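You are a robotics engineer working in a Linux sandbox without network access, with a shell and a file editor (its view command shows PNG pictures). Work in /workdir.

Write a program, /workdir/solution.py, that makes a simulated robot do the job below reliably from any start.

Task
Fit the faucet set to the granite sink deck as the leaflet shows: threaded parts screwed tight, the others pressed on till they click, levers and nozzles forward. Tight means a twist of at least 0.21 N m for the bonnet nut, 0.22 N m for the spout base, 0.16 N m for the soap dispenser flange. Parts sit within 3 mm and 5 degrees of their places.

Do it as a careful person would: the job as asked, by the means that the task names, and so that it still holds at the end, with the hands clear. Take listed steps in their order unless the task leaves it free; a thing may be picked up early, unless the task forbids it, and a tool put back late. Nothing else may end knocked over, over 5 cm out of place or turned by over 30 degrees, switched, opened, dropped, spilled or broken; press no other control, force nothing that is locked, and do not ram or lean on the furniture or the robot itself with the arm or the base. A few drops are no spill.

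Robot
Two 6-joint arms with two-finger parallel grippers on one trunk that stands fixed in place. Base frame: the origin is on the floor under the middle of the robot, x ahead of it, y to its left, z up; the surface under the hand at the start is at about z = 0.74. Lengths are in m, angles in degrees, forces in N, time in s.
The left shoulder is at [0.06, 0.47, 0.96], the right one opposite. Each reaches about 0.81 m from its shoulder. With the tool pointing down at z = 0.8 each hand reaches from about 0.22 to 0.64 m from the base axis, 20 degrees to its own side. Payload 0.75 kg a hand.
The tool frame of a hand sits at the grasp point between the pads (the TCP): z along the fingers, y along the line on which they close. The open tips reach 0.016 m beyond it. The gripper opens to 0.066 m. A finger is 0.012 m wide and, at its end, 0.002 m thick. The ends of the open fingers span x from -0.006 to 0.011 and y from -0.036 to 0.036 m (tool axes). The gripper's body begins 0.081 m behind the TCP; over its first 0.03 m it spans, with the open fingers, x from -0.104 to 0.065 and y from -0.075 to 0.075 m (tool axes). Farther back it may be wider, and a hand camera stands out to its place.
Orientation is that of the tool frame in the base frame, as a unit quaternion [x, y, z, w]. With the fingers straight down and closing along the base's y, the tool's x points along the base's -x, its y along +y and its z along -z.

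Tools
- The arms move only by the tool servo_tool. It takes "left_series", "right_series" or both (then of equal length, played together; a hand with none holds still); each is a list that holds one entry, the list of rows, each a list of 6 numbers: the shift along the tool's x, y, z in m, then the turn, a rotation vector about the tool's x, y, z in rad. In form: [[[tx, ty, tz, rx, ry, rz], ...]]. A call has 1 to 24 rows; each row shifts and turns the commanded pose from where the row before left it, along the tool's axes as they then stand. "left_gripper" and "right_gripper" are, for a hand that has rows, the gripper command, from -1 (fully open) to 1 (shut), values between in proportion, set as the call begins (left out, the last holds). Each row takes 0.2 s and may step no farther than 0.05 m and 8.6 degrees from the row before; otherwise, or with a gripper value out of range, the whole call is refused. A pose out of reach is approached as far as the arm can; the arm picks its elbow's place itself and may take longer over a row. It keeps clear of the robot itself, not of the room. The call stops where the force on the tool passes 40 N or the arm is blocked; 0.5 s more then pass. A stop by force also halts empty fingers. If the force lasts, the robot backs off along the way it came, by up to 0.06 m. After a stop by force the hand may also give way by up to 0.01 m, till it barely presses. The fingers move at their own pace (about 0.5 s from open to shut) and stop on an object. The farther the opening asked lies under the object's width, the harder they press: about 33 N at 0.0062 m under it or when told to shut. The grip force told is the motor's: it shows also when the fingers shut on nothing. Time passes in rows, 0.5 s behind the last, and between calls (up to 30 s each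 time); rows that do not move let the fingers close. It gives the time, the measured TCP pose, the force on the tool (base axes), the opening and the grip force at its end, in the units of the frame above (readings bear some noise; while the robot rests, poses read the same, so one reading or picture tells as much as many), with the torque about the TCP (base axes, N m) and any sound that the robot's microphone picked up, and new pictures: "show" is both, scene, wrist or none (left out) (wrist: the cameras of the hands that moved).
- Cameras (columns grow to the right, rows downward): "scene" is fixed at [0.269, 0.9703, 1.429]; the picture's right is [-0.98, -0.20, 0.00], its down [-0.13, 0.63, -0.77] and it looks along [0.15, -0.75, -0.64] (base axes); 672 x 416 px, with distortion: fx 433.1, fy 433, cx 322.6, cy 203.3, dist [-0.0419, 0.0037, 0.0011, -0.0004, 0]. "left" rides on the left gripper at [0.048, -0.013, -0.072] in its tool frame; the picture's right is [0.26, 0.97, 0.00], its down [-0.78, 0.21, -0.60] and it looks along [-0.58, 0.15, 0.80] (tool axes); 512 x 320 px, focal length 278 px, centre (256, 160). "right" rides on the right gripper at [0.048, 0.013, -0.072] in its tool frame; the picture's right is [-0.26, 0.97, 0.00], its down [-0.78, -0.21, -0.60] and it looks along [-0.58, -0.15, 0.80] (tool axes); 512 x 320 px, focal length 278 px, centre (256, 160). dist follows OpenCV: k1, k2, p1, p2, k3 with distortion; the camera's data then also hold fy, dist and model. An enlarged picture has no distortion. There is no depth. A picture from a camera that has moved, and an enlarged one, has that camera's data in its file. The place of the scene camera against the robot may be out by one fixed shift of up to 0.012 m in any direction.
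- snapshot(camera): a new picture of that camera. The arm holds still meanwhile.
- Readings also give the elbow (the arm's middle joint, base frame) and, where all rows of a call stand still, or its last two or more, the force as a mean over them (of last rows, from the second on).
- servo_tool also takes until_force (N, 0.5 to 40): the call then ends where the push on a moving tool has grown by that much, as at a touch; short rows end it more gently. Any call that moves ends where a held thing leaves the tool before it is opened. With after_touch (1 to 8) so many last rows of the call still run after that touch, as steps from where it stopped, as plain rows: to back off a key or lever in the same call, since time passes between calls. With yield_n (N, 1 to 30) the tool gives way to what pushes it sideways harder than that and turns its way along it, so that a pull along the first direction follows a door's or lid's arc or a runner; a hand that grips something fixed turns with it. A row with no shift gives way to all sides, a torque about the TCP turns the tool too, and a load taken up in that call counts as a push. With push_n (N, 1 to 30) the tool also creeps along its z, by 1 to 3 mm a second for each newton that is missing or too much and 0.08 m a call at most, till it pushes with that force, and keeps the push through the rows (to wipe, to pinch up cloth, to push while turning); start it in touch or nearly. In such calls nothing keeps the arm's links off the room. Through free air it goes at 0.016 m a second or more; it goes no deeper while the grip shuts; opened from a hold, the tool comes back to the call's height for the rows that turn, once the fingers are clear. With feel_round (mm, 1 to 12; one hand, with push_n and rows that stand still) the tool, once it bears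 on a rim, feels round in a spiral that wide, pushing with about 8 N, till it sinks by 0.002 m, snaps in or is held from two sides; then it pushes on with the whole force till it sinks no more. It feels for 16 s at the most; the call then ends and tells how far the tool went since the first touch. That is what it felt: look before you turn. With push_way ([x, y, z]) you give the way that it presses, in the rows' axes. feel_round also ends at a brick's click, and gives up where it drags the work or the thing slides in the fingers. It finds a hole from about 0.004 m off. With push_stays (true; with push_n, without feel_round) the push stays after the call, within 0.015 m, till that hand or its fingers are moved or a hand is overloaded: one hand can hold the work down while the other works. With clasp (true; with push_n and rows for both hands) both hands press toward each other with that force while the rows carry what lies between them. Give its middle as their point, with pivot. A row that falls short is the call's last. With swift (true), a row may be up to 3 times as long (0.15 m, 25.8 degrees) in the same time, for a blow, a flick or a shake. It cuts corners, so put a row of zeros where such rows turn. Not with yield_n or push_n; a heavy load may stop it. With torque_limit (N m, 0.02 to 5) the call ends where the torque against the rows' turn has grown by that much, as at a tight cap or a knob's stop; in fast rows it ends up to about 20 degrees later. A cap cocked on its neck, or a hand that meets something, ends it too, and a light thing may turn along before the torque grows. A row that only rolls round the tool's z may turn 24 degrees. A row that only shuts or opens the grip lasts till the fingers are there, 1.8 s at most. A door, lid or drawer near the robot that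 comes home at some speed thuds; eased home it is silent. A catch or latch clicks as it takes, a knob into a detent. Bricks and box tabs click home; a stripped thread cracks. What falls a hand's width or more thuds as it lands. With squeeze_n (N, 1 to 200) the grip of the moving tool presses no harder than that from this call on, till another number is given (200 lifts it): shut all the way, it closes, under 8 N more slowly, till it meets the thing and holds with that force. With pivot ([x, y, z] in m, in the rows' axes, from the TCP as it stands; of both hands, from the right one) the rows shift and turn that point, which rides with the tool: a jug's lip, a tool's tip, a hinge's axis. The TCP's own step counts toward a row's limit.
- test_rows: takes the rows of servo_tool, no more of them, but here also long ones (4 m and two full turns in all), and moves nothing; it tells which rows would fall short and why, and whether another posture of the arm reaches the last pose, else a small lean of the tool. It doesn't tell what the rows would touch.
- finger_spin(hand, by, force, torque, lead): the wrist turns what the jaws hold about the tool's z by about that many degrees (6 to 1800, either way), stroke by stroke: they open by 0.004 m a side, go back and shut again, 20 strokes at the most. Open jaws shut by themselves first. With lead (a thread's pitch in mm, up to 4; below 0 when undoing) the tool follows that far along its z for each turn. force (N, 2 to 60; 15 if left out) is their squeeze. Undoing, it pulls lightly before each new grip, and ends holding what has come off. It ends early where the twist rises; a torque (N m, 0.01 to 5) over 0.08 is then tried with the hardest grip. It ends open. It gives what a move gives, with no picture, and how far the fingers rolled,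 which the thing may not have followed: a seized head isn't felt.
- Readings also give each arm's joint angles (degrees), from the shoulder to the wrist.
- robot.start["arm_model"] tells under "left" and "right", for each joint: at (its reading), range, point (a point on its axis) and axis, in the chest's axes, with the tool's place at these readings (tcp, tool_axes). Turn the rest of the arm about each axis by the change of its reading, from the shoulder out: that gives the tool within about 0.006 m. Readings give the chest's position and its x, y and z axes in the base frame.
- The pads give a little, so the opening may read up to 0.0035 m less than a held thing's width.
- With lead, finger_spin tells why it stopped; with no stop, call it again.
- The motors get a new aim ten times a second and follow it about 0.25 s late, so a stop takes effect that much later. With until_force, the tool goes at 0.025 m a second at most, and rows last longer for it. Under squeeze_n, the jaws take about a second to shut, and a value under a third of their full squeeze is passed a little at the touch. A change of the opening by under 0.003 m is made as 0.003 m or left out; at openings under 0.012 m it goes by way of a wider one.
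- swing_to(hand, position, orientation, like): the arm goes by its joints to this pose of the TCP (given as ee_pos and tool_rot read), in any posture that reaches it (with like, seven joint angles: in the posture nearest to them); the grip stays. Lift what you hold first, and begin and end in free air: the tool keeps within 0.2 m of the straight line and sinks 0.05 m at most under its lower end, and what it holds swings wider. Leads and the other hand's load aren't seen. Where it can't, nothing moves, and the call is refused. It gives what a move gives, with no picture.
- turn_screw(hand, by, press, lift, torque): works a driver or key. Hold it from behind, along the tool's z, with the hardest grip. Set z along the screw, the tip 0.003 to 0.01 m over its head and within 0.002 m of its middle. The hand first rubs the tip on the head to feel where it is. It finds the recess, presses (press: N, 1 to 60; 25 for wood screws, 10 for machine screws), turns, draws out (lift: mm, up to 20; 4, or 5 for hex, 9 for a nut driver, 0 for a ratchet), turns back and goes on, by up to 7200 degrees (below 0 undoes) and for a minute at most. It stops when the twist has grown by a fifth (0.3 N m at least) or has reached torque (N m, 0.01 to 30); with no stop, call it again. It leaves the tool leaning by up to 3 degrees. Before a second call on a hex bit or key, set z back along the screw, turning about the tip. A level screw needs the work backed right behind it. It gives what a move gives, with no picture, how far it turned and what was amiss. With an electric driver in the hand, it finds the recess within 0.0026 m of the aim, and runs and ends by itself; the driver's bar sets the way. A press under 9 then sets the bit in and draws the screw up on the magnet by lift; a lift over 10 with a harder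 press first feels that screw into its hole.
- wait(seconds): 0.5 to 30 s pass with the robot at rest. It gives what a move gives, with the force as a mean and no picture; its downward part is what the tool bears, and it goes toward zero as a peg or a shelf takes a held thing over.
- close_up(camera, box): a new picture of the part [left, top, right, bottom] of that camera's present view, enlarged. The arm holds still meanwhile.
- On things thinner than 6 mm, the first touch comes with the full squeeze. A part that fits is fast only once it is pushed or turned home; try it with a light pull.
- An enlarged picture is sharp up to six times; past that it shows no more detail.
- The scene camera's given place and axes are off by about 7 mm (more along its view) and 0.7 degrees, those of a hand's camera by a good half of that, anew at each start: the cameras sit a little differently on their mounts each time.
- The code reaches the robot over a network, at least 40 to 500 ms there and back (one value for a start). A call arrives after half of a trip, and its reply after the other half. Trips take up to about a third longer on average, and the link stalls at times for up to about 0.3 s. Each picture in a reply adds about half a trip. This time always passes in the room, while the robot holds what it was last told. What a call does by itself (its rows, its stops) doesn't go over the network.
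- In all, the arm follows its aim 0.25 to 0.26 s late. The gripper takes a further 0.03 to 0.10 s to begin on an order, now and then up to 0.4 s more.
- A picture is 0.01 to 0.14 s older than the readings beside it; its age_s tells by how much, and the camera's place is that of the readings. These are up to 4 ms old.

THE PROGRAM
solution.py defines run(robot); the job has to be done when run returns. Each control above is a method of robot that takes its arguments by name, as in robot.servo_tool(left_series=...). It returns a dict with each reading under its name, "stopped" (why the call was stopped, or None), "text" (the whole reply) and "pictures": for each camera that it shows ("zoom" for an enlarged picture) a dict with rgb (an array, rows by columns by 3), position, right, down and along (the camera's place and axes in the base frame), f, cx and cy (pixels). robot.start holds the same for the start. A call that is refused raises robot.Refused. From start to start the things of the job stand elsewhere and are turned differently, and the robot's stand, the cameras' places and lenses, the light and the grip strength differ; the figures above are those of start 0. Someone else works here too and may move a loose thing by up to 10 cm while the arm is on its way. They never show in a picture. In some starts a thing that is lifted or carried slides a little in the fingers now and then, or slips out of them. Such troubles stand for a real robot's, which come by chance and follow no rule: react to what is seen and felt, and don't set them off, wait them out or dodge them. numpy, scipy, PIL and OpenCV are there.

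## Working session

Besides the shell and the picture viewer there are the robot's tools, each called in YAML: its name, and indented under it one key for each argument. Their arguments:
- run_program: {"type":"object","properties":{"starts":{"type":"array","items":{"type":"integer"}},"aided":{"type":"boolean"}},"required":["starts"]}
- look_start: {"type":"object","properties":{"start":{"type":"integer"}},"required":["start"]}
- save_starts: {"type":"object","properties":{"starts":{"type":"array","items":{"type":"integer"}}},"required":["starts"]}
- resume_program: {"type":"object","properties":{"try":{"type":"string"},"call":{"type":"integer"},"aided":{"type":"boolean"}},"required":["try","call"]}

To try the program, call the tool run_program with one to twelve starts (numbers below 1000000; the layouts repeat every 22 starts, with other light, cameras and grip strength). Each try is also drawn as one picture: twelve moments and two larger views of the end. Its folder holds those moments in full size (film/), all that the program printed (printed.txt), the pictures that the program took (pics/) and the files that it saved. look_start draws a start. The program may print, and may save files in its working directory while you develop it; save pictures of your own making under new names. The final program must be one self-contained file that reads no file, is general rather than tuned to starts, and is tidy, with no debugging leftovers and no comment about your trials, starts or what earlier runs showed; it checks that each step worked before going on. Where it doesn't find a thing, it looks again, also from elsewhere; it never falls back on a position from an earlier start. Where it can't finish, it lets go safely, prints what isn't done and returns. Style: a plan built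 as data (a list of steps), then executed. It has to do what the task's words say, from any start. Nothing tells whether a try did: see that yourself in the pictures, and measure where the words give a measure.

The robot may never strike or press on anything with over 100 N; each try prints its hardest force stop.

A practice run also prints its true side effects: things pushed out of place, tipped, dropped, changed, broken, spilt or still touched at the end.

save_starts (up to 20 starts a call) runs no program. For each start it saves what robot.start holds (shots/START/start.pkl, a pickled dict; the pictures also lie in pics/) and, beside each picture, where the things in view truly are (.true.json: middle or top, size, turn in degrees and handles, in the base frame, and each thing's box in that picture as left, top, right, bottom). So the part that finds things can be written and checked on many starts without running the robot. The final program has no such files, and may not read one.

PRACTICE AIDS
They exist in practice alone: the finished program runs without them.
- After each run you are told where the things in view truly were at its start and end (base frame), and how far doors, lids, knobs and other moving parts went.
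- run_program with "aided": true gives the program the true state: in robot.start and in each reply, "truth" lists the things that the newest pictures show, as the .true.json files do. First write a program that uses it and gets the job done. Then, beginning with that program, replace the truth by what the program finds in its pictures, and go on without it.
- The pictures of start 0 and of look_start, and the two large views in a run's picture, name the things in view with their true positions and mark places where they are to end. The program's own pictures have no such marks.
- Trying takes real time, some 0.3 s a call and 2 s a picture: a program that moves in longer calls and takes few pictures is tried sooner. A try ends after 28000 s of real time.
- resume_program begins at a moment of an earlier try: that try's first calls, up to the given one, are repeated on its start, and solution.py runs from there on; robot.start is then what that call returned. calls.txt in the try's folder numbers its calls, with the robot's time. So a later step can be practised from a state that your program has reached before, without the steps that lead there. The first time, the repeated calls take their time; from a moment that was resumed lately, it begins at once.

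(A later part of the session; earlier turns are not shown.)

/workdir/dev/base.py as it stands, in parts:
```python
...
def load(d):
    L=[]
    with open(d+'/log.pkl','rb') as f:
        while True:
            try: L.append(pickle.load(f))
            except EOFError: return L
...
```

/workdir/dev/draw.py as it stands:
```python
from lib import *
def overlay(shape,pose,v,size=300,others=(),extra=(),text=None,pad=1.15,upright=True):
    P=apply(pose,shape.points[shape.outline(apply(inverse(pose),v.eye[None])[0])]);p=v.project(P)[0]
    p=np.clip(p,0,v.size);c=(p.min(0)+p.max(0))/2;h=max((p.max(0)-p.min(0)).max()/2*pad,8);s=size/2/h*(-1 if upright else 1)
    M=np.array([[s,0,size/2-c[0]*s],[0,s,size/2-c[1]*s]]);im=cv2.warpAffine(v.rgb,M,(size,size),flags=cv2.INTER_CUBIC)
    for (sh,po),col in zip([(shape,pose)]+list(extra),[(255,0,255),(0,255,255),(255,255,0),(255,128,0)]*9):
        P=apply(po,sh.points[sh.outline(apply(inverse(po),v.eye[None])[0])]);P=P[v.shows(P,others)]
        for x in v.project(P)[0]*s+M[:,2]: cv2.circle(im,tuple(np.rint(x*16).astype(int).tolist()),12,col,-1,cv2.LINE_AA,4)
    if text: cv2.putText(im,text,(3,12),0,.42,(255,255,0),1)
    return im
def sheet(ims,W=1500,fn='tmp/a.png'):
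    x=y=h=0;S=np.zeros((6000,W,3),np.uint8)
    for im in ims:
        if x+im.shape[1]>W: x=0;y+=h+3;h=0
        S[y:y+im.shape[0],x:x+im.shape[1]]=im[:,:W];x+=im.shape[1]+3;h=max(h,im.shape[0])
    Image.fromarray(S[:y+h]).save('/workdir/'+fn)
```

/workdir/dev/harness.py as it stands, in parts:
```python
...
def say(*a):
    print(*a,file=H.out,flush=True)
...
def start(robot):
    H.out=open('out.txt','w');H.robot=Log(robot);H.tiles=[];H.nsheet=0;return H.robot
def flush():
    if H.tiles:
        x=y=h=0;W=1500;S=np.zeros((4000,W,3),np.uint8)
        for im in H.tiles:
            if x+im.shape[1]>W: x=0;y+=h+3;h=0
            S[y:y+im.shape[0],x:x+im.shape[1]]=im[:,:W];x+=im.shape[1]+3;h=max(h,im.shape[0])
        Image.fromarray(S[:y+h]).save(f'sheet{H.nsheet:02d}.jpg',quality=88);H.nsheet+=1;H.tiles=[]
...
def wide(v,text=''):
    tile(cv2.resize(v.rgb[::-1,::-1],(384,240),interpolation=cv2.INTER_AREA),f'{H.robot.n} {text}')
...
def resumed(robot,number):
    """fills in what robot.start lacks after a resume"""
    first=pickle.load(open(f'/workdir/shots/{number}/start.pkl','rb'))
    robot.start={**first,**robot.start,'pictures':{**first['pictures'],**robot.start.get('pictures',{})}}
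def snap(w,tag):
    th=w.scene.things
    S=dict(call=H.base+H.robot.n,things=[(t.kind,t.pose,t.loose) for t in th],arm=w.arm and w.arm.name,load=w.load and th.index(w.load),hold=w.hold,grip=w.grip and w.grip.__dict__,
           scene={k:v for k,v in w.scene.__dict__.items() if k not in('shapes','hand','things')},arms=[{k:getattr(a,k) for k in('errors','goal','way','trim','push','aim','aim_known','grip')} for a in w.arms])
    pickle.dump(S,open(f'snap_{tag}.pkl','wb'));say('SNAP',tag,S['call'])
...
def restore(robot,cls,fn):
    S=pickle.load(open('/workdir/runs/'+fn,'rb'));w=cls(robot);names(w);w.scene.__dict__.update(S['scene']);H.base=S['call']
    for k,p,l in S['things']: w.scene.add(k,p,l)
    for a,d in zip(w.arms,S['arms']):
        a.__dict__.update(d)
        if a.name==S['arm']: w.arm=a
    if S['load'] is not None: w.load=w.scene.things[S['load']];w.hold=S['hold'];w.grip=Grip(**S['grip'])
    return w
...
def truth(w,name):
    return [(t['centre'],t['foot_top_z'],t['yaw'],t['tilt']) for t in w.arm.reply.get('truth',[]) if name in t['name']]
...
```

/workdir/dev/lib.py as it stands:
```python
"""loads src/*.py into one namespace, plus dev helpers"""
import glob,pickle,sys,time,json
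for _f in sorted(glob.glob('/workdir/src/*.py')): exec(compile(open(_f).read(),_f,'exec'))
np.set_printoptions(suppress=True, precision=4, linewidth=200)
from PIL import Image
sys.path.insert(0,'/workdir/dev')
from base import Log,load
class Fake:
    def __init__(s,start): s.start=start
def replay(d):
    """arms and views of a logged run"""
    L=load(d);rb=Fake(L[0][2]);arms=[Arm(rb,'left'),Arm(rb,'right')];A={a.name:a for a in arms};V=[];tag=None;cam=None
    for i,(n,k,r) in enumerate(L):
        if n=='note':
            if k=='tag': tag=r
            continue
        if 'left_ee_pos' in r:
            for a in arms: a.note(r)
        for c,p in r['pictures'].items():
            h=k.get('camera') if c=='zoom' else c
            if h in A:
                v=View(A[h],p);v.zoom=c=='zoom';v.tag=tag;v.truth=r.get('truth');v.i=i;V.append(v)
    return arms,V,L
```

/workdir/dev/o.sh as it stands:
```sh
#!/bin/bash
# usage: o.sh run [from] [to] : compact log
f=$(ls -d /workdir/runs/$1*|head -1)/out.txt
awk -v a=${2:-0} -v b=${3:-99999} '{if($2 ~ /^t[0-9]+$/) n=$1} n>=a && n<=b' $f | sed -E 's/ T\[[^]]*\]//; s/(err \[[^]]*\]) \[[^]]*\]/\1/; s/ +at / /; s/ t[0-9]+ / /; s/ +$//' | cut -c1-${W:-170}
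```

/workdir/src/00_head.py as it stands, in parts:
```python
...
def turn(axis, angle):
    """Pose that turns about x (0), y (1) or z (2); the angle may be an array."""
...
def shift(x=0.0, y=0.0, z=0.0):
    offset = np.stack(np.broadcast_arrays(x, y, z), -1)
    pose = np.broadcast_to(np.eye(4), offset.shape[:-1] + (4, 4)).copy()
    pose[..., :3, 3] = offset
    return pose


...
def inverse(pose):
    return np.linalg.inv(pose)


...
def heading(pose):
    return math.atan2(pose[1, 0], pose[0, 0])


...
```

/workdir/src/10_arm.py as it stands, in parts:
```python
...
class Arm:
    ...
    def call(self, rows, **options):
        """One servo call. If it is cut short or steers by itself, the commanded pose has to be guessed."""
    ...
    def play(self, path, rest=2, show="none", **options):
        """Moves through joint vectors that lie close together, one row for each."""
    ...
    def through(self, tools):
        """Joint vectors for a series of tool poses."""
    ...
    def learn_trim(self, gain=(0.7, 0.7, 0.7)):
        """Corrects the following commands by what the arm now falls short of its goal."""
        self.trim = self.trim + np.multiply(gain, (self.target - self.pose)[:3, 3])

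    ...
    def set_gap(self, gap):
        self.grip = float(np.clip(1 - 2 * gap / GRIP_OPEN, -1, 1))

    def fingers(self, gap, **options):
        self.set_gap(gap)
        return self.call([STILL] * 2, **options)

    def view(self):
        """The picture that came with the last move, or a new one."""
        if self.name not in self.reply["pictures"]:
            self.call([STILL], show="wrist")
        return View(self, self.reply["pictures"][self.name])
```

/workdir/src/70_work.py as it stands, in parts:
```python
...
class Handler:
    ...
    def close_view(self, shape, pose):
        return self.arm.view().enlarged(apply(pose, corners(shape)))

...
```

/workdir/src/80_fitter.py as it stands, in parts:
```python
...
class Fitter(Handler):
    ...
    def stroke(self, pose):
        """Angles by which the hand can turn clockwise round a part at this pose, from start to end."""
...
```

```bash
cd /workdir; dev/o.sh 018 72 128 | grep -E "^[0-9]+ [lr] " | sed 's/ gap 11.6//; s/ l n[0-9]*//'
cat > solution.py <<'EOF'
import sys; sys.path.insert(0,'/workdir/dev')
from harness import *
def run(robot):
    resumed(robot,1);robot=start(robot);w=restore(robot,Fitter,'018_start1/snap_nut.pkl');sc=w.scene;arm=w.arm
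    try:
        pose=arm.pose@w.hold;pose=shift(*pose[:3,3])@turn(2,heading(pose));ang=w.stroke(pose);a=0;z=0
        for k in range(9):
            part=[x for x in ang if x<=a+1e-6][::1]
            tools=lambda A,z:[shift(z=z)@pose@turn(2,x)@inverse(w.hold) for x in A]
            for seg in np.array_split(part[1:],3):
                arm.play(arm.through(tools(seg,z-.002)),rest=0,show='wrist' if seg[-1]==part[-1] else 'none')
            say('TRUTH',truth(w,'nut'))
            arm.fingers(w.grip.gap);z-=.0004
            arm.play(arm.through(tools(ang[::-1][1:],z)));arm.learn_trim((.5,.5,0));a=ang[0]
            arm.set_gap(0);arm.call([STILL]*2,show='wrist');say('TRUTH',truth(w,'nut'))
            if k%3==0: w.close_view(w.load.shape,arm.pose@w.hold);wide(arm.view())
    finally: flush()
EOF
```

```text
72 [617.1 72.9 886.5] err [-0.8 0.8 -1.5] F[-13 7 -0]
73 [617.5 72.6 879.9] err [-0.4 0.6 -1.2] F[-7 5 0]
74 [617.4 71.7 873.6] err [-0.5 -0.3 -2.5] F[-7 5 1]
75 [618.4 70.8 874.0] err [0.5 -1.3 2.0] F[4 -2 2]
76 [617.7 71.6 870.5] err [-0.2 -0.5 -0.5] F[-1 1 2] push 1
77 [618.8 71.9 868.5] err [0.9 -0.1 1.0] F[7 -3 9] push 3
78 [618.8 71.9 868.0] err [0.9 -0.2 2.5] F[2 -1 10] push 6
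79 [618.7 71.6 867.8] err [0.8 -0.4 2.8] F[1 0 11] push 7
80 [618.6 72.5 884.6] err [0.7 0.4 0.5] F[1 -0 -4]
81 [618.3 72.0 881.5] err [0.4 -0.5 0.4] F[-6 4 1]
82 [618.8 71.3 878.5] err [0.9 -1.3 2.4] F[3 -2 2]
83 [617.4 71.9 871.9] err [-0.5 -0.7 -0.2] F[2 -2 3]
84 [618.4 71.5 871.0] err [0.5 -1.0 2.2] F[6 -3 7] push 0
85 [618.6 71.5 870.9] err [0.7 -1.0 2.9] F[3 -2 9] push 2
86 [618.5 71.8 870.8] err [0.6 -0.8 2.8] F[-3 1 9] push 6
87 [618.5 71.8 870.6] err [0.6 -0.8 2.9] F[9 -5 14] push 7
88 [617.2 74.4 886.0] err [-0.7 1.8 2.0] F[5 -3 -3]
89 [618.7 73.7 885.6] err [0.3 0.7 4.5] F[2 -2 2]
90 [618.2 73.7 875.3] err [-0.2 0.6 -0.8] F[3 -2 2]
91 [618.4 75.2 870.5] err [-0.0 2.2 -1.6] F[-4 3 3]
92 [619.3 73.9 870.7] err [0.8 0.9 3.2] F[-6 4 6] gap 11.2 push 0
93 [619.4 73.6 870.5] err [1.0 0.6 2.9] F[-9 6 6] gap 11.2 push 2
94 [619.5 73.5 870.3] err [1.1 0.4 2.8] F[-8 5 10] gap 11.2 push 6
95 [619.5 73.3 870.3] err [1.1 0.2 2.9] F[1 0 12] gap 11.2 push 7
96 [618.8 73.9 882.9] err [0.3 0.9 -1.1] F[-2 1 -4] gap 11.2
97 [619.4 73.3 880.2] err [0.9 0.2 -0.8] F[5 -3 2] gap 11.2
98 [617.0 74.0 872.3] err [-1.4 1.0 -3.7] F[-3 2 1] gap 11.2
99 [617.6 73.4 868.9] err [-0.9 0.3 -3.1] F[-13 8 -0] gap 11.2
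100 [618.2 72.9 868.6] err [-0.3 -0.2 2.7] F[-13 8 3] gap 11.2 push 0
101 [618.3 72.1 868.2] err [-0.1 -1.0 2.6] F[-3 2 5] gap 11.2 push 2
102 [618.5 71.9 868.0] err [0.0 -1.1 2.8] F[-1 1 8] gap 11.2 push 6
103 [618.4 71.7 867.8] err [-0.0 -1.3 2.8] F[-1 1 9] gap 11.2 push 7
104 [619.3 72.4 890.0] err [0.9 -0.7 5.9] F[-2 1 -5]
105 [618.9 71.9 886.0] err [-0.5 -0.6 5.0] F[-10 6 0]
106 [620.4 70.4 881.0] err [1.0 -2.2 4.9] F[2 -1 3]
107 [619.2 71.1 870.6] err [-0.2 -1.5 -1.5] F[1 -1 4]
108 [619.3 71.1 870.4] err [-0.1 -1.4 2.9] F[0 -0 6] push 0
109 [619.6 71.3 870.4] err [0.2 -1.2 2.9] F[-6 2 7] push 2
110 [619.7 71.3 870.1] err [0.3 -1.3 2.8] F[-4 1 10] push 6
111 [619.5 71.6 869.7] err [0.1 -1.0 2.6] F[-3 1 12] push 7
112 [619.5 71.6 869.7] err [0.1 -1.0 3.0] F[-2 0 12] push 7
113 [618.6 73.6 882.0] err [-0.9 1.1 -2.1] F[-2 1 -4]
114 [618.9 74.2 877.1] err [0.0 1.1 -4.0] F[5 -2 2]
115 [618.8 74.2 875.9] err [-0.2 1.1 -0.2] F[4 -2 2]
116 [617.9 74.1 869.0] err [-1.1 1.1 -3.0] F[-13 8 1]
117 [618.6 73.1 869.2] err [-0.3 0.0 3.2] F[-8 5 5] push 0
118 [618.9 72.9 869.0] err [-0.0 -0.2 2.8] F[-9 6 6] push 2
119 [618.8 72.5 866.5] err [-0.1 -0.5 0.5] F[-10 6 8] push 6
120 [618.9 72.2 863.3] err [0.1 -0.3 -0.2] F[1 -1 12] push 11
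121 [619.3 71.9 862.5] err [0.4 -0.6 2.2] F[4 -3 18] push 15
122 [618.2 72.3 858.7] err [-0.6 -0.2 -0.8] F[9 -6 21] push 21
123 [617.1 73.6 854.7] err [-1.7 1.1 -1.0] F[6 -4 23] push 25
124 [616.8 74.2 848.4] err [-2.0 1.7 -3.3] F[2 -2 25] push 27
125 [617.7 73.3 845.6] err [-1.1 0.8 0.2] F[-9 5 27] push 27
126 [617.9 73.1 845.3] err [-0.9 0.6 2.7] F[-17 10 29] push 27
127 [619.1 72.4 846.4] err [0.2 -0.1 2.2] F[-30 20 7]
128 [623.2 70.9 849.6] err [4.4 -1.6 5.4] F[-15 9 2] gap 30.3
```

resume_program:
  try: "018_start1"
  call: 202
  aided: true

```text
start 1: the program ran to its end; ended at 572 s after 66 calls; force stops 0; side effects: fs cold nut is still touched; picture: runs/019_start1/film.png
truly, at the start (base frame, m): granite sink deck middle [0.626, 0.106, 0.791], turned -91.0 degrees; red faucet cartridge middle [0.556, -0.235, 0.796], turned -91.0 degrees; handle escutcheon middle [0.396, 0.408, 0.758], turned 118.0 degrees; blue faucet cartridge middle [0.555, -0.291, 0.796], turned -91.0 degrees; handle escutcheon middle [0.435, -0.36, 0.758], turned -175.0 degrees; spout gasket middle [0.439, -0.26, 0.787], turned -91.0 degrees; soap pump middle [0.735, -0.301, 0.748], turned -171.0 degrees; side sprayer middle [0.478, 0.211, 0.754], turned -79.0 degrees; bonnet nut middle [0.366, 0.273, 0.748], turned -64.0 degrees; hot lever handle middle [0.489, 0.269, 0.756], turned -88.0 degrees; red index button middle [0.5, -0.233, 0.779], turned -91.0 degrees; bonnet nut middle [0.501, 0.094, 0.748], turned 143.0 degrees; cold lever handle middle [0.4, -0.049, 0.756], turned -63.0 degrees; blue index button middle [0.499, -0.289, 0.779], turned -91.0 degrees; spout base middle [0.455, -0.155, 0.76], turned 161.0 degrees; gooseneck spout middle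 [0.676, 0.423, 0.848], turned -90.0 degrees
truly, at the end (base frame, m): granite sink deck middle [0.626, 0.106, 0.791], turned -91.0 degrees; red faucet cartridge middle [0.628, 0.226, 0.837], turned -70.0 degrees; handle escutcheon middle [0.396, 0.408, 0.758], turned 118.0 degrees; blue faucet cartridge middle [0.626, 0.066, 0.837], turned -36.0 degrees; handle escutcheon middle [0.435, -0.36, 0.758], turned -175.0 degrees; spout gasket middle [0.626, 0.146, 0.809], turned -18.0 degrees; soap pump middle [0.735, -0.301, 0.748], turned -171.0 degrees; side sprayer middle [0.478, 0.211, 0.754], turned -79.0 degrees; bonnet nut middle [0.366, 0.273, 0.748], turned -64.0 degrees; hot lever handle middle [0.489, 0.269, 0.756], turned -88.0 degrees; red index button middle [0.497, -0.234, 0.779], turned -92.0 degrees; bonnet nut middle [0.629, 0.226, 0.829], turned -96.0 degrees; cold lever handle middle [0.4, -0.049, 0.756], turned -63.0 degrees; blue index button middle [0.496, -0.29, 0.779], turned -92.0 degrees; spout base middle [0.455, -0.155, 0.76], turned 161.0 degrees; gooseneck spout middle [0.676, 0.423, 0.848], turned -90.0 degrees
```

```bash
cd /workdir; cut -c1-260 runs/019_start1/out.txt | sed -E 's/ t[0-9]+ l / /; s/\(\[0.366, 0.273, 0.748\], \[0.74, 0.756\], -64.0, 0\), //; s/ +at \[[0-9. ]* ([0-9.]+)\]/ z \1/'
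```

```text
203 n7 z 839.8 err [0.1 0.2 -2.1] [-0.2 0.0 0.4] F[-10 3 -2] T[-0.15 -0.23 0.07] gap 36.0 
204 n6 z 839.9 err [0.6 0.4 -2.1] [-0.0 0.2 0.5] F[-13 4 -2] T[-0.14 -0.05 0.08] gap 36.0 
205 n6 z 840.3 err [2.1 0.3 -1.6] [-0.2 -0.3 0.5] F[-11 3 -3] T[0.07 -0.21 0.10] gap 36.0 
TRUTH [([0.629, 0.226, 0.833], [0.825, 0.841], 145.0, 0)]
206 n2 z 835.9 err [-0.4 0.4 -6.0] [-0.2 0.5 -0.3] F[3 -1 0] T[0.09 0.10 -0.06] gap 48.3 
207 n2 z 845.1 err [0.5 -1.4 1.6] [-0.1 -0.3 -110.0] F[19 -5 -1] T[0.00 0.15 -0.08] gap 48.3 
208 n24 z 842.9 err [-0.2 -0.0 -0.6] [-0.2 0.1 -0.0] F[-13 7 0] T[-0.12 -0.10 -0.02] gap 48.3 
209 n2 z 842.8 err [0.0 -0.7 -0.7] [-0.2 0.2 0.2] F[-13 7 -0] T[-0.36 -0.28 -0.09] gap 36.0 
TRUTH [([0.629, 0.226, 0.833], [0.825, 0.841], 145.0, 0)]
211 n8 z 842.9 err [0.3 0.2 1.3] [-0.1 0.2 0.3] F[11 -6 0] T[0.16 0.27 0.01] gap 36.0 
212 n8 z 842.4 err [0.5 0.6 0.9] [-0.2 -0.0 0.6] F[-14 5 0] T[-0.01 -0.15 0.09] gap 36.0 
213 n8 z 842.5 err [2.0 0.5 1.0] [-0.3 -0.5 0.7] F[-11 4 -0] T[-0.06 -0.07 0.08] gap 36.4 
TRUTH [([0.629, 0.226, 0.833], [0.825, 0.841], 26.0, 0)]
214 n2 z 842.2 err [1.5 0.9 0.6] [-0.2 -0.3 0.4] F[-3 1 1] T[-0.11 -0.16 0.09] gap 48.3 
215 n2 z 843.3 err [-1.4 0.1 0.2] [-0.0 -0.3 -110.2] F[18 -5 -0] T[-0.05 0.14 -0.05] gap 48.3 
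216 n24 z 843.0 err [-1.0 0.4 -0.1] [-0.2 0.2 0.1] F[-14 7 -0] T[-0.12 -0.11 -0.04] gap 48.3 
217 n2 z 843.4 err [-0.9 -0.8 0.2] [0.0 -0.0 0.1] F[-9 6 -0] T[-0.19 -0.20 -0.07] gap 36.0 
TRUTH [([0.629, 0.226, 0.833], [0.825, 0.841], 24.0, 0)]
218 n8 z 843.4 err [-0.6 0.5 2.3] [0.1 0.1 0.5] F[7 -3 1] T[0.13 0.37 0.05] gap 36.0 
219 n8 z 842.9 err [0.0 1.1 1.7] [0.1 0.2 0.4] F[-16 5 2] T[-0.04 -0.14 0.07] gap 36.0 
220 n8 z 842.9 err [1.7 1.4 1.8] [-0.2 -0.3 0.5] F[-14 4 -0] T[0.08 -0.19 0.11] gap 36.0 
TRUTH [([0.629, 0.226, 0.832], [0.824, 0.84], -95.0, 0)]
221 n2 z 841.0 err [0.7 1.9 -0.1] [0.0 0.2 -0.1] F[-14 4 0] T[-0.12 -0.15 0.04] gap 48.3 
222 n2 z 845.3 err [0.3 -0.3 2.5] [0.4 -0.3 -110.1] F[15 -6 -2] T[-0.01 -0.01 0.00] gap 48.3 
223 n24 z 841.8 err [-0.0 0.9 -1.0] [0.1 0.3 -0.1] F[-13 7 -0] T[-0.12 -0.13 -0.02] gap 48.3 
224 n2 z 841.8 err [-0.1 -0.6 -0.9] [-0.0 0.2 -0.2] F[-8 4 1] T[-0.19 -0.21 -0.09] gap 36.0 
TRUTH [([0.629, 0.226, 0.832], [0.824, 0.84], -97.0, 0)]
225 n8 z 841.5 err [0.5 0.0 0.8] [-0.0 -0.1 0.1] F[6 -3 6] T[0.28 0.24 0.00] gap 36.4 
226 n8 z 841.4 err [0.4 0.2 0.7] [-0.2 -0.1 0.4] F[-14 5 2] T[-0.12 -0.08 0.09] gap 36.4 
227 n8 z 841.6 err [1.9 0.3 0.9] [-0.4 -0.5 1.0] F[-12 3 -1] T[0.01 0.12 0.11] gap 36.4 
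TRUTH [([0.629, 0.226, 0.832], [0.824, 0.84], 145.0, 0)]
228 n2 z 840.3 err [-0.1 1.1 -0.4] [-0.0 0.3 -0.1] F[-17 5 -1] T[-0.10 -0.14 0.10] gap 48.3 
229 n2 z 845.6 err [1.5 0.1 3.3] [0.2 -0.6 -109.9] F[19 -5 -2] T[-0.01 0.15 -0.09] gap 48.3 
230 n24 z 841.7 err [-0.5 -0.1 -0.6] [0.2 0.1 -0.2] F[-14 7 -0] T[-0.14 -0.15 -0.04] gap 48.3 
231 n2 z 841.7 err [-0.3 -0.7 -0.6] [0.1 0.2 -0.2] F[-13 7 -0] T[0.05 -0.20 -0.01] gap 36.0 
TRUTH [([0.629, 0.226, 0.832], [0.824, 0.84], 143.0, 0)]
233 n8 z 841.4 err [0.1 0.5 1.1] [0.1 0.1 0.6] F[7 -2 7] T[0.03 0.33 0.04] gap 36.4 
234 n8 z 841.4 err [0.3 0.8 1.0] [0.1 0.2 0.3] F[-17 6 2] T[0.02 -0.20 0.06] gap 36.4 
235 n8 z 841.7 err [1.8 0.5 1.3] [0.0 -0.3 0.5] F[-12 5 -1] T[-0.10 -0.22 0.06] gap 36.4 
TRUTH [([0.629, 0.226, 0.831], [0.823, 0.839], 25.0, 0)]
236 n2 z 834.4 err [-0.5 0.7 -5.9] [0.1 0.3 -0.3] F[4 -1 1] T[0.12 0.15 -0.08] gap 48.3 
237 n2 z 843.9 err [-0.2 -0.1 2.0] [0.1 -0.1 -110.0] F[18 -5 -1] T[-0.05 0.16 -0.06] gap 48.3 
238 n24 z 841.1 err [0.0 0.8 -0.9] [0.0 0.1 0.0] F[-13 7 -0] T[-0.09 -0.08 -0.01] gap 48.3 
239 n2 z 841.4 err [0.2 -0.4 -0.5] [0.1 -0.0 0.3] F[-10 6 0] T[-0.38 -0.30 -0.07] gap 36.0 
TRUTH [([0.629, 0.226, 0.831], [0.823, 0.839], 23.0, 0)]
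240 n8 z 841.3 err [0.4 0.3 1.4] [-0.1 -0.2 0.2] F[14 -5 -2] T[0.08 0.08 0.03] gap 36.0 
241 n8 z 841.2 err [0.3 0.3 1.2] [-0.3 -0.4 0.8] F[-10 3 -0] T[-0.07 -0.01 0.08] gap 36.0 
242 n8 z 841.0 err [1.7 0.3 1.1] [0.1 -0.3 0.8] F[-12 3 -1] T[-0.07 -0.13 0.06] gap 36.0 
TRUTH [([0.629, 0.226, 0.831], [0.823, 0.839], -96.0, 0)]
243 n2 z 833.3 err [-0.9 0.5 -6.6] [0.1 0.4 -0.0] F[4 -1 0] T[0.08 0.17 -0.05] gap 48.3 
244 n2 z 842.3 err [-0.2 -0.7 0.8] [0.2 0.1 -110.0] F[18 -5 -1] T[0.04 0.12 -0.06] gap 48.3 
245 n24 z 841.6 err [0.1 -0.4 0.1] [0.0 -0.2 -0.2] F[-14 7 -0] T[-0.13 -0.13 -0.06] gap 48.3 
246 n2 z 841.8 err [0.1 -0.5 0.3] [0.1 -0.3 0.0] F[-11 7 -0] T[-0.26 -0.17 -0.06] gap 36.0 
TRUTH [([0.629, 0.226, 0.831], [0.823, 0.839], -96.0, 0)]
247 n8 z 841.1 err [0.8 0.0 1.6] [-0.0 -0.1 0.2] F[4 -3 11] T[0.22 0.31 0.03] gap 36.4 
248 n8 z 841.1 err [0.5 0.3 1.6] [0.0 -0.3 0.2] F[-11 3 0] T[0.01 -0.27 0.06] gap 36.4 
249 n8 z 841.1 err [1.7 0.1 1.6] [-0.1 -0.6 0.9] F[-12 4 -0] T[-0.03 0.05 0.10] gap 36.4 
TRUTH [([0.629, 0.226, 0.83], [0.822, 0.838], 145.0, 0)]
250 n2 z 839.0 err [-0.2 0.8 -0.5] [0.2 0.2 0.0] F[-15 4 -0] T[-0.07 -0.10 0.08] gap 48.3 
251 n2 z 842.5 err [-0.1 -0.5 1.4] [0.4 0.0 -110.0] F[18 -5 -2] T[-0.04 0.14 -0.05] gap 48.3 
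252 n24 z 840.2 err [-0.5 0.3 -0.9] [-0.1 0.2 -0.0] F[-13 7 0] T[-0.09 -0.08 -0.03] gap 48.3 
253 n2 z 840.6 err [-0.4 -0.4 -0.6] [0.0 0.2 0.3] F[-11 6 0] T[-0.32 -0.32 -0.09] gap 36.0 
TRUTH [([0.629, 0.226, 0.83], [0.822, 0.838], 145.0, 0)]
255 n8 z 840.6 err [-0.2 0.4 1.4] [0.0 -0.0 0.1] F[7 -3 -2] T[0.18 0.06 0.06] gap 36.0 
256 n8 z 840.0 err [0.2 0.7 0.9] [-0.0 -0.3 0.4] F[-13 4 1] T[-0.04 -0.23 0.08] gap 36.4 
257 n8 z 840.1 err [1.4 0.6 1.0] [0.1 -0.4 0.7] F[-12 3 -1] T[-0.07 -0.29 0.07] gap 36.4 
TRUTH [([0.629, 0.226, 0.83], [0.822, 0.838], 25.0, 0)]
258 n2 z 831.4 err [-3.0 1.4 -7.7] [0.2 0.7 -0.2] F[-8 2 -1] T[-0.02 -0.19 0.08] gap 48.3 
259 n2 z 842.9 err [-0.5 -0.2 2.2] [0.1 0.0 -110.0] F[19 -6 -1] T[0.02 0.14 -0.07] gap 48.3 
260 n24 z 841.0 err [-0.9 0.1 0.3] [0.2 -0.1 0.0] F[-13 7 0] T[-0.14 -0.12 -0.03] gap 48.3 
261 n2 z 840.8 err [-0.7 -0.8 0.1] [0.1 -0.1 0.3] F[-13 7 0] T[-0.35 -0.31 -0.07] gap 36.0 
TRUTH [([0.629, 0.226, 0.83], [0.822, 0.838], 25.0, 0)]
262 n8 z 840.9 err [-0.7 0.5 2.2] [0.2 -0.1 0.2] F[12 -6 -1] T[0.10 0.21 0.03] gap 36.0 
263 n8 z 840.3 err [-0.1 1.1 1.5] [0.1 -0.0 0.4] F[-15 5 2] T[0.01 -0.16 0.03] gap 36.0 
264 n8 z 840.2 err [1.3 1.2 1.5] [0.1 -0.6 1.1] F[-12 3 -1] T[0.01 0.07 0.09] gap 36.0 
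TRUTH [([0.629, 0.226, 0.829], [0.821, 0.837], -94.0, 0)]
265 n2 z 837.9 err [-0.2 1.1 -0.8] [0.1 0.1 -0.0] F[-16 4 -0] T[-0.02 -0.18 0.09] gap 48.3 
266 n2 z 840.9 err [-0.6 0.4 0.6] [0.3 -0.1 -109.8] F[19 -5 -1] T[0.02 0.13 -0.06] gap 48.3 
267 n24 z 839.6 err [-0.1 1.4 -0.7] [0.3 -0.2 -0.3] F[-13 7 0] T[-0.12 -0.08 -0.01] gap 48.3 
268 n2 z 839.7 err [-0.1 -0.3 -0.6] [0.1 -0.1 -0.0] F[-12 6 0] T[-0.29 -0.27 -0.07] gap 36.0 
TRUTH [([0.629, 0.226, 0.829], [0.821, 0.837], -96.0, 0)]
```

```bash
cd /workdir; cat > solution.py <<'EOF'
import sys; sys.path.insert(0,'/workdir/dev')
from harness import *
def run(robot):
    resumed(robot,1);robot=start(robot);w=restore(robot,Fitter,'018_start1/snap_nut.pkl');sc=w.scene;arm=w.arm
    try:
        pose=arm.pose@w.hold;pose=shift(*pose[:3,3])@turn(2,heading(pose));ang=w.stroke(pose);a=0;z=0
        tools=lambda A,z:[shift(z=z)@pose@turn(2,x)@inverse(w.hold) for x in A]
        for k in range(13):
            part=[x for x in ang if x<=a+1e-6]
            if k==8: part=part[:-6]
            if k<9: arm.play(arm.through(tools(part[1:],z-.002)),rest=0,show='wrist')
            else:
                for seg in np.array_split(part[1:],8):
                    arm.play(arm.through(tools(seg,z-.002)),rest=0,show='wrist');say('   ',truth(w,'nut')[-1])
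            arm.fingers(.05);z-=.0005 if k else .002
            arm.play(arm.through(tools(ang[::-2][1:],z)));arm.learn_trim((.5,.5,0));a=ang[0]
            arm.set_gap(0);arm.call([STILL]*2,show='wrist');say('TRUTH',truth(w,'nut')[-1])
            if k==8: snap(w,'near')
    finally: flush()
EOF
```

```text
(no output)
```

resume_program:
  try: "018_start1"
  call: 202
  aided: true

```text
start 1: the program ran to its end; ended at 655 s after 93 calls; force stops 0; side effects: fs hot cartridge is still touched; picture: runs/020_start1/film.png
truly, at the start (base frame, m): granite sink deck middle [0.626, 0.106, 0.791], turned -91.0 degrees; red faucet cartridge middle [0.556, -0.235, 0.796], turned -91.0 degrees; handle escutcheon middle [0.396, 0.408, 0.758], turned 118.0 degrees; blue faucet cartridge middle [0.555, -0.291, 0.796], turned -91.0 degrees; handle escutcheon middle [0.435, -0.36, 0.758], turned -175.0 degrees; spout gasket middle [0.439, -0.26, 0.787], turned -91.0 degrees; soap pump middle [0.735, -0.301, 0.748], turned -171.0 degrees; side sprayer middle [0.478, 0.211, 0.754], turned -79.0 degrees; bonnet nut middle [0.366, 0.273, 0.748], turned -64.0 degrees; hot lever handle middle [0.489, 0.269, 0.756], turned -88.0 degrees; red index button middle [0.5, -0.233, 0.779], turned -91.0 degrees; bonnet nut middle [0.501, 0.094, 0.748], turned 143.0 degrees; cold lever handle middle [0.4, -0.049, 0.756], turned -63.0 degrees; blue index button middle [0.499, -0.289, 0.779], turned -91.0 degrees; spout base middle [0.455, -0.155, 0.76], turned 161.0 degrees; gooseneck spout middle [0.676, 0.423, 0.848], turned -90.0 degrees
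truly, at the end (base frame, m): granite sink deck middle [0.616, 0.111, 0.791], turned -88.0 degrees; red faucet cartridge middle [0.611, 0.231, 0.837], turned -66.0 degrees; handle escutcheon middle [0.396, 0.408, 0.758], turned 118.0 degrees; blue faucet cartridge middle [0.618, 0.071, 0.837], turned -32.0 degrees; handle escutcheon middle [0.435, -0.36, 0.758], turned -175.0 degrees; spout gasket middle [0.614, 0.151, 0.809], turned -14.0 degrees; soap pump middle [0.735, -0.301, 0.748], turned -171.0 degrees; side sprayer middle [0.478, 0.211, 0.754], turned -79.0 degrees; bonnet nut middle [0.366, 0.273, 0.748], turned -64.0 degrees; hot lever handle middle [0.489, 0.269, 0.756], turned -88.0 degrees; red index button middle [0.497, -0.234, 0.779], turned -92.0 degrees; bonnet nut middle [0.612, 0.231, 0.829], turned -125.0 degrees; cold lever handle middle [0.4, -0.049, 0.756], turned -63.0 degrees; blue index button middle [0.496, -0.29, 0.779], turned -92.0 degrees; spout base middle [0.455, -0.155, 0.76], turned 161.0 degrees; gooseneck spout middle [0.676, 0.423, 0.848], turned -90.0 degrees
```

```bash
cd /workdir; cut -c1-360 runs/020_start1/out.txt | sed -E 's/ t[0-9]+ l / /; s/ +at \[[0-9. ]* ([0-9.]+)\]/ z \1/; s/\(\[0.62., 0.22., 0.8..\], //' | sed -n '/SNAP/,$p' | awk '/^ /{printf "%s",$0;next}{printf "\n%s",$0}'
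```

```text
SNAP near 247
248 n3 z 835.6 err [-0.2 0.0 -0.3] [-0.3 0.0 0.4] F[14 -7 -0] T[0.03 0.24 0.06] gap 36.0     [0.821, 0.837], -52.0, 0)
249 n3 z 835.6 err [-0.0 0.2 -0.3] [-0.4 -0.3 0.0] F[16 -7 -1] T[0.24 0.21 0.04] gap 36.0     [0.821, 0.837], -67.0, 0)
250 n3 z 835.6 err [-0.1 0.2 -0.3] [-0.3 0.0 0.1] F[15 -6 -2] T[0.06 0.24 0.01] gap 36.0     [0.821, 0.837], -82.0, 0)
251 n3 z 835.6 err [-1.1 0.9 -0.3] [-0.3 0.0 0.2] F[-12 4 -6] T[-0.17 -0.22 0.07] gap 36.0     [0.821, 0.837], -97.0, 0)
252 n3 z 835.2 err [-0.6 0.9 -0.7] [-0.2 0.1 0.5] F[-14 5 0] T[-0.05 0.06 0.07] gap 36.0     [0.821, 0.837], -112.0, 0)
253 n3 z 835.2 err [-0.4 1.0 -0.8] [-0.3 0.2 1.2] F[-14 4 2] T[-0.05 0.03 0.27] gap 36.0     [0.821, 0.837], -126.0, 0)
254 n3 z 835.2 err [-0.1 1.0 -0.7] [-0.2 0.1 0.3] F[-15 4 -0] T[0.01 -0.04 0.12] gap 35.4     [0.821, 0.837], -130.0, 0)
255 n3 z 835.1 err [1.3 1.2 -0.9] [-0.4 -0.2 -0.3] F[-16 4 -0] T[0.06 -0.29 0.05] gap 31.6     [0.821, 0.837], -130.0, 0)
256 n2 z 830.9 err [-0.2 1.1 -5.0] [-0.4 0.3 -0.3] F[3 -1 1] T[0.08 0.15 -0.07] gap 49.6 
257 n2 z 837.9 err [-0.4 -0.1 0.5] [-0.3 -0.3 -110.4] F[19 -5 -1] T[0.03 0.11 -0.11] gap 49.6 
258 n24 z 835.1 err [-1.5 1.4 -2.3] [-0.2 0.4 -0.4] F[-13 7 -0] T[-0.05 -0.03 0.01] gap 49.6 
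259 n2 z 835.6 err [-0.6 0.1 -1.9] [-0.3 0.0 -0.5] F[-6 3 1] T[-0.37 -0.28 -0.09] gap 31.6 
TRUTH [0.821, 0.837], -129.0, 0)
260 n3 z 834.9 err [0.6 0.6 -0.5] [-0.9 0.3 2.8] F[2 -4 12] T[0.13 0.30 0.80] gap 31.6     [0.821, 0.837], -137.0, 0)
261 n3 z 835.6 err [3.6 0.9 0.2] [-1.2 -0.4 2.3] F[17 -8 -2] T[0.20 0.17 0.71] gap 34.0     [0.821, 0.837], -140.0, 0)
262 n3 z 836.0 err [6.8 -2.4 0.5] [-1.1 -1.0 0.3] F[26 -11 -1] T[-0.08 0.14 0.02] gap 33.3     [0.821, 0.837], -140.0, 0)
263 n3 z 835.5 err [2.0 -6.6 0.1] [-0.9 -0.2 0.6] F[-6 0 -2] T[-0.02 -0.29 0.28] gap 29.9     ([0.619, 0.228, 0.829], [0.821, 0.837], -139.0, 0)
264 n3 z 840.0 err [0.2 -15.6 4.6] [-1.6 -0.8 -1.0] F[-2 1 0] T[0.00 0.02 -0.07] gap 0.0 stopped in row 3 (left hand): the held thing left the tool; the commanded pose is now the measured one    ([0.613, 0.231, 0.829], [0.821, 0.837], -140.0, 0)
265 n3 z 843.3 err [-5.9 -16.1 7.9] [-0.7 -0.5 -0.8] F[-15 -2 1] T[0.12 -0.18 0.18] gap 0.0     ([0.613, 0.231, 0.829], [0.821, 0.837], -140.0, 0)
266 n3 z 844.6 err [-7.5 -17.8 9.2] [-0.9 -0.4 -1.2] F[-16 -2 1] T[0.18 -0.19 0.20] gap 0.0     ([0.613, 0.231, 0.829], [0.821, 0.837], -140.0, 0)
267 n3 z 845.5 err [-8.5 -19.7 10.1] [-1.1 -0.3 -1.1] F[-22 -2 2] T[0.11 -0.19 0.18] gap 0.0     ([0.613, 0.231, 0.829], [0.821, 0.837], -140.0, 0)
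268 n2 z 841.7 err [-4.0 -12.3 6.3] [-0.9 -0.2 -0.6] F[-4 -4 4] T[0.10 0.18 0.12] gap 50.3 
269 n2 z 841.4 err [-4.8 -9.1 4.5] [-0.3 -0.3 -110.5] F[15 -8 -1] T[-0.04 0.21 0.05] gap 50.7 
270 n24 z 841.7 err [0.7 1.4 4.7] [0.2 -0.3 -0.2] F[-13 8 0] T[-0.07 -0.14 -0.07] gap 50.0 
271 n2 z 841.9 err [6.9 14.0 4.9] [1.1 -1.0 0.8] F[2 4 3] T[-0.09 0.33 -0.07] gap 0.0 
TRUTH ([0.612, 0.231, 0.829], [0.821, 0.837], -123.0, 0)
272 n3 z 846.4 err [5.9 7.8 11.5] [0.3 -1.4 0.3] F[17 -4 -1] T[0.12 0.20 -0.06] gap 0.0     ([0.612, 0.231, 0.829], [0.821, 0.837], -123.0, 0)
273 n3 z 848.5 err [5.1 2.4 13.6] [0.0 -1.7 0.3] F[17 -6 1] T[0.13 0.18 0.02] gap 0.0     ([0.612, 0.231, 0.829], [0.821, 0.837], -123.0, 0)
274 n3 z 849.8 err [3.6 -2.6 14.8] [-0.2 -1.8 -0.1] F[16 -6 1] T[0.14 0.20 -0.03] gap 0.0     ([0.612, 0.231, 0.829], [0.821, 0.837], -123.0, 0)
275 n3 z 850.3 err [0.7 -7.2 15.4] [-0.8 -2.0 -0.2] F[-9 1 5] T[0.07 -0.11 0.06] gap 0.0     ([0.612, 0.231, 0.829], [0.821, 0.837], -123.0, 0)
276 n3 z 849.5 err [-2.0 -11.0 14.6] [-1.0 -1.5 -0.3] F[-10 -1 4] T[0.07 -0.16 0.10] gap 0.0     ([0.612, 0.231, 0.829], [0.821, 0.837], -123.0, 0)
277 n3 z 848.1 err [-3.6 -14.2 13.2] [-1.0 -0.9 -0.7] F[-15 -0 4] T[0.12 -0.11 0.13] gap 0.0     ([0.612, 0.231, 0.829], [0.821, 0.837], -123.0, 0)
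278 n3 z 847.3 err [-5.9 -16.5 12.4] [-1.0 -0.5 -0.8] F[-17 -1 3] T[0.12 -0.13 0.18] gap 0.0     ([0.612, 0.231, 0.829], [0.821, 0.837], -123.0, 0)
279 n3 z 847.5 err [-8.1 -19.3 12.6] [-1.1 -0.4 -1.0] F[-19 -1 3] T[0.15 -0.19 0.20] gap 0.0     ([0.612, 0.231, 0.829], [0.821, 0.837], -123.0, 0)
280 n2 z 844.6 err [-4.0 -13.1 9.6] [-1.0 -0.5 -0.6] F[-9 -3 4] T[-0.10 -0.17 0.21] gap 50.0 
281 n2 z 844.3 err [-4.6 -9.8 7.8] [-0.2 -1.0 -110.3] F[17 -7 -1] T[-0.09 0.18 0.00] gap 50.3 
282 n24 z 842.7 err [0.4 1.5 6.3] [-0.1 -0.8 0.0] F[-12 8 -0] T[-0.13 -0.15 -0.08] gap 50.0 
283 n2 z 844.7 err [5.2 13.3 8.2] [1.0 -0.9 0.8] F[-12 12 1] T[0.01 0.05 -0.11] gap 0.0 
TRUTH ([0.612, 0.231, 0.829], [0.821, 0.837], -124.0, 0)
284 n3 z 847.2 err [7.0 5.5 12.7] [0.3 -1.7 0.4] F[19 -5 -1] T[0.14 0.22 -0.04] gap 0.0     ([0.612, 0.231, 0.829], [0.821, 0.837], -124.0, 0)
285 n3 z 849.5 err [5.2 0.8 15.1] [-0.1 -1.9 0.3] F[16 -7 -1] T[0.15 0.20 0.00] gap 0.0     ([0.612, 0.231, 0.829], [0.821, 0.837], -124.0, 0)
286 n3 z 847.4 err [4.5 -3.1 12.9] [-0.6 -2.1 0.2] F[17 -7 8] T[0.24 0.41 -0.03] gap 0.0     ([0.612, 0.231, 0.829], [0.821, 0.837], -124.0, 0)
287 n3 z 848.1 err [1.5 -7.8 13.7] [-0.8 -2.0 -0.1] F[-3 -2 1] T[0.04 -0.10 0.03] gap 0.0     ([0.612, 0.231, 0.829], [0.821, 0.837], -124.0, 0)
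288 n3 z 847.9 err [-2.0 -11.8 13.5] [-0.6 -1.3 -0.4] F[-12 0 3] T[0.09 -0.12 0.13] gap 0.0     ([0.612, 0.231, 0.829], [0.821, 0.837], -124.0, 0)
289 n3 z 846.8 err [-4.7 -15.0 12.4] [-0.9 -0.8 -0.7] F[-14 -2 2] T[0.11 -0.14 0.20] gap 0.0     ([0.612, 0.231, 0.829], [0.821, 0.837], -124.0, 0)
290 n3 z 846.5 err [-6.6 -17.3 12.1] [-1.1 -0.8 -0.8] F[-17 -0 4] T[0.17 -0.15 0.22] gap 0.0     ([0.612, 0.231, 0.829], [0.821, 0.837], -124.0, 0)
291 n3 z 846.2 err [-8.7 -19.8 11.8] [-1.1 -0.3 -1.0] F[-20 -2 3] T[0.20 -0.18 0.20] gap 0.0     ([0.612, 0.231, 0.829], [0.821, 0.837], -124.0, 0)
292 n2 z 843.1 err [-4.0 -13.9 8.7] [-1.2 -0.4 -0.5] F[-1 -5 4] T[0.14 0.29 0.06] gap 49.6 
293 n2 z 842.7 err [-4.9 -10.2 6.8] [-0.1 -1.1 -110.3] F[17 -9 -1] T[-0.09 0.13 0.05] gap 50.0 
294 n24 z 842.5 err [0.6 1.8 6.6] [0.0 -0.9 -0.3] F[-12 8 -0] T[-0.11 -0.14 -0.07] gap 49.6 
295 n2 z 844.5 err [5.9 13.4 8.5] [1.0 -1.1 0.7] F[-9 10 1] T[-0.05 0.16 -0.09] gap 0.0 
TRUTH ([0.612, 0.231, 0.829], [0.821, 0.837], -125.0, 0)
```

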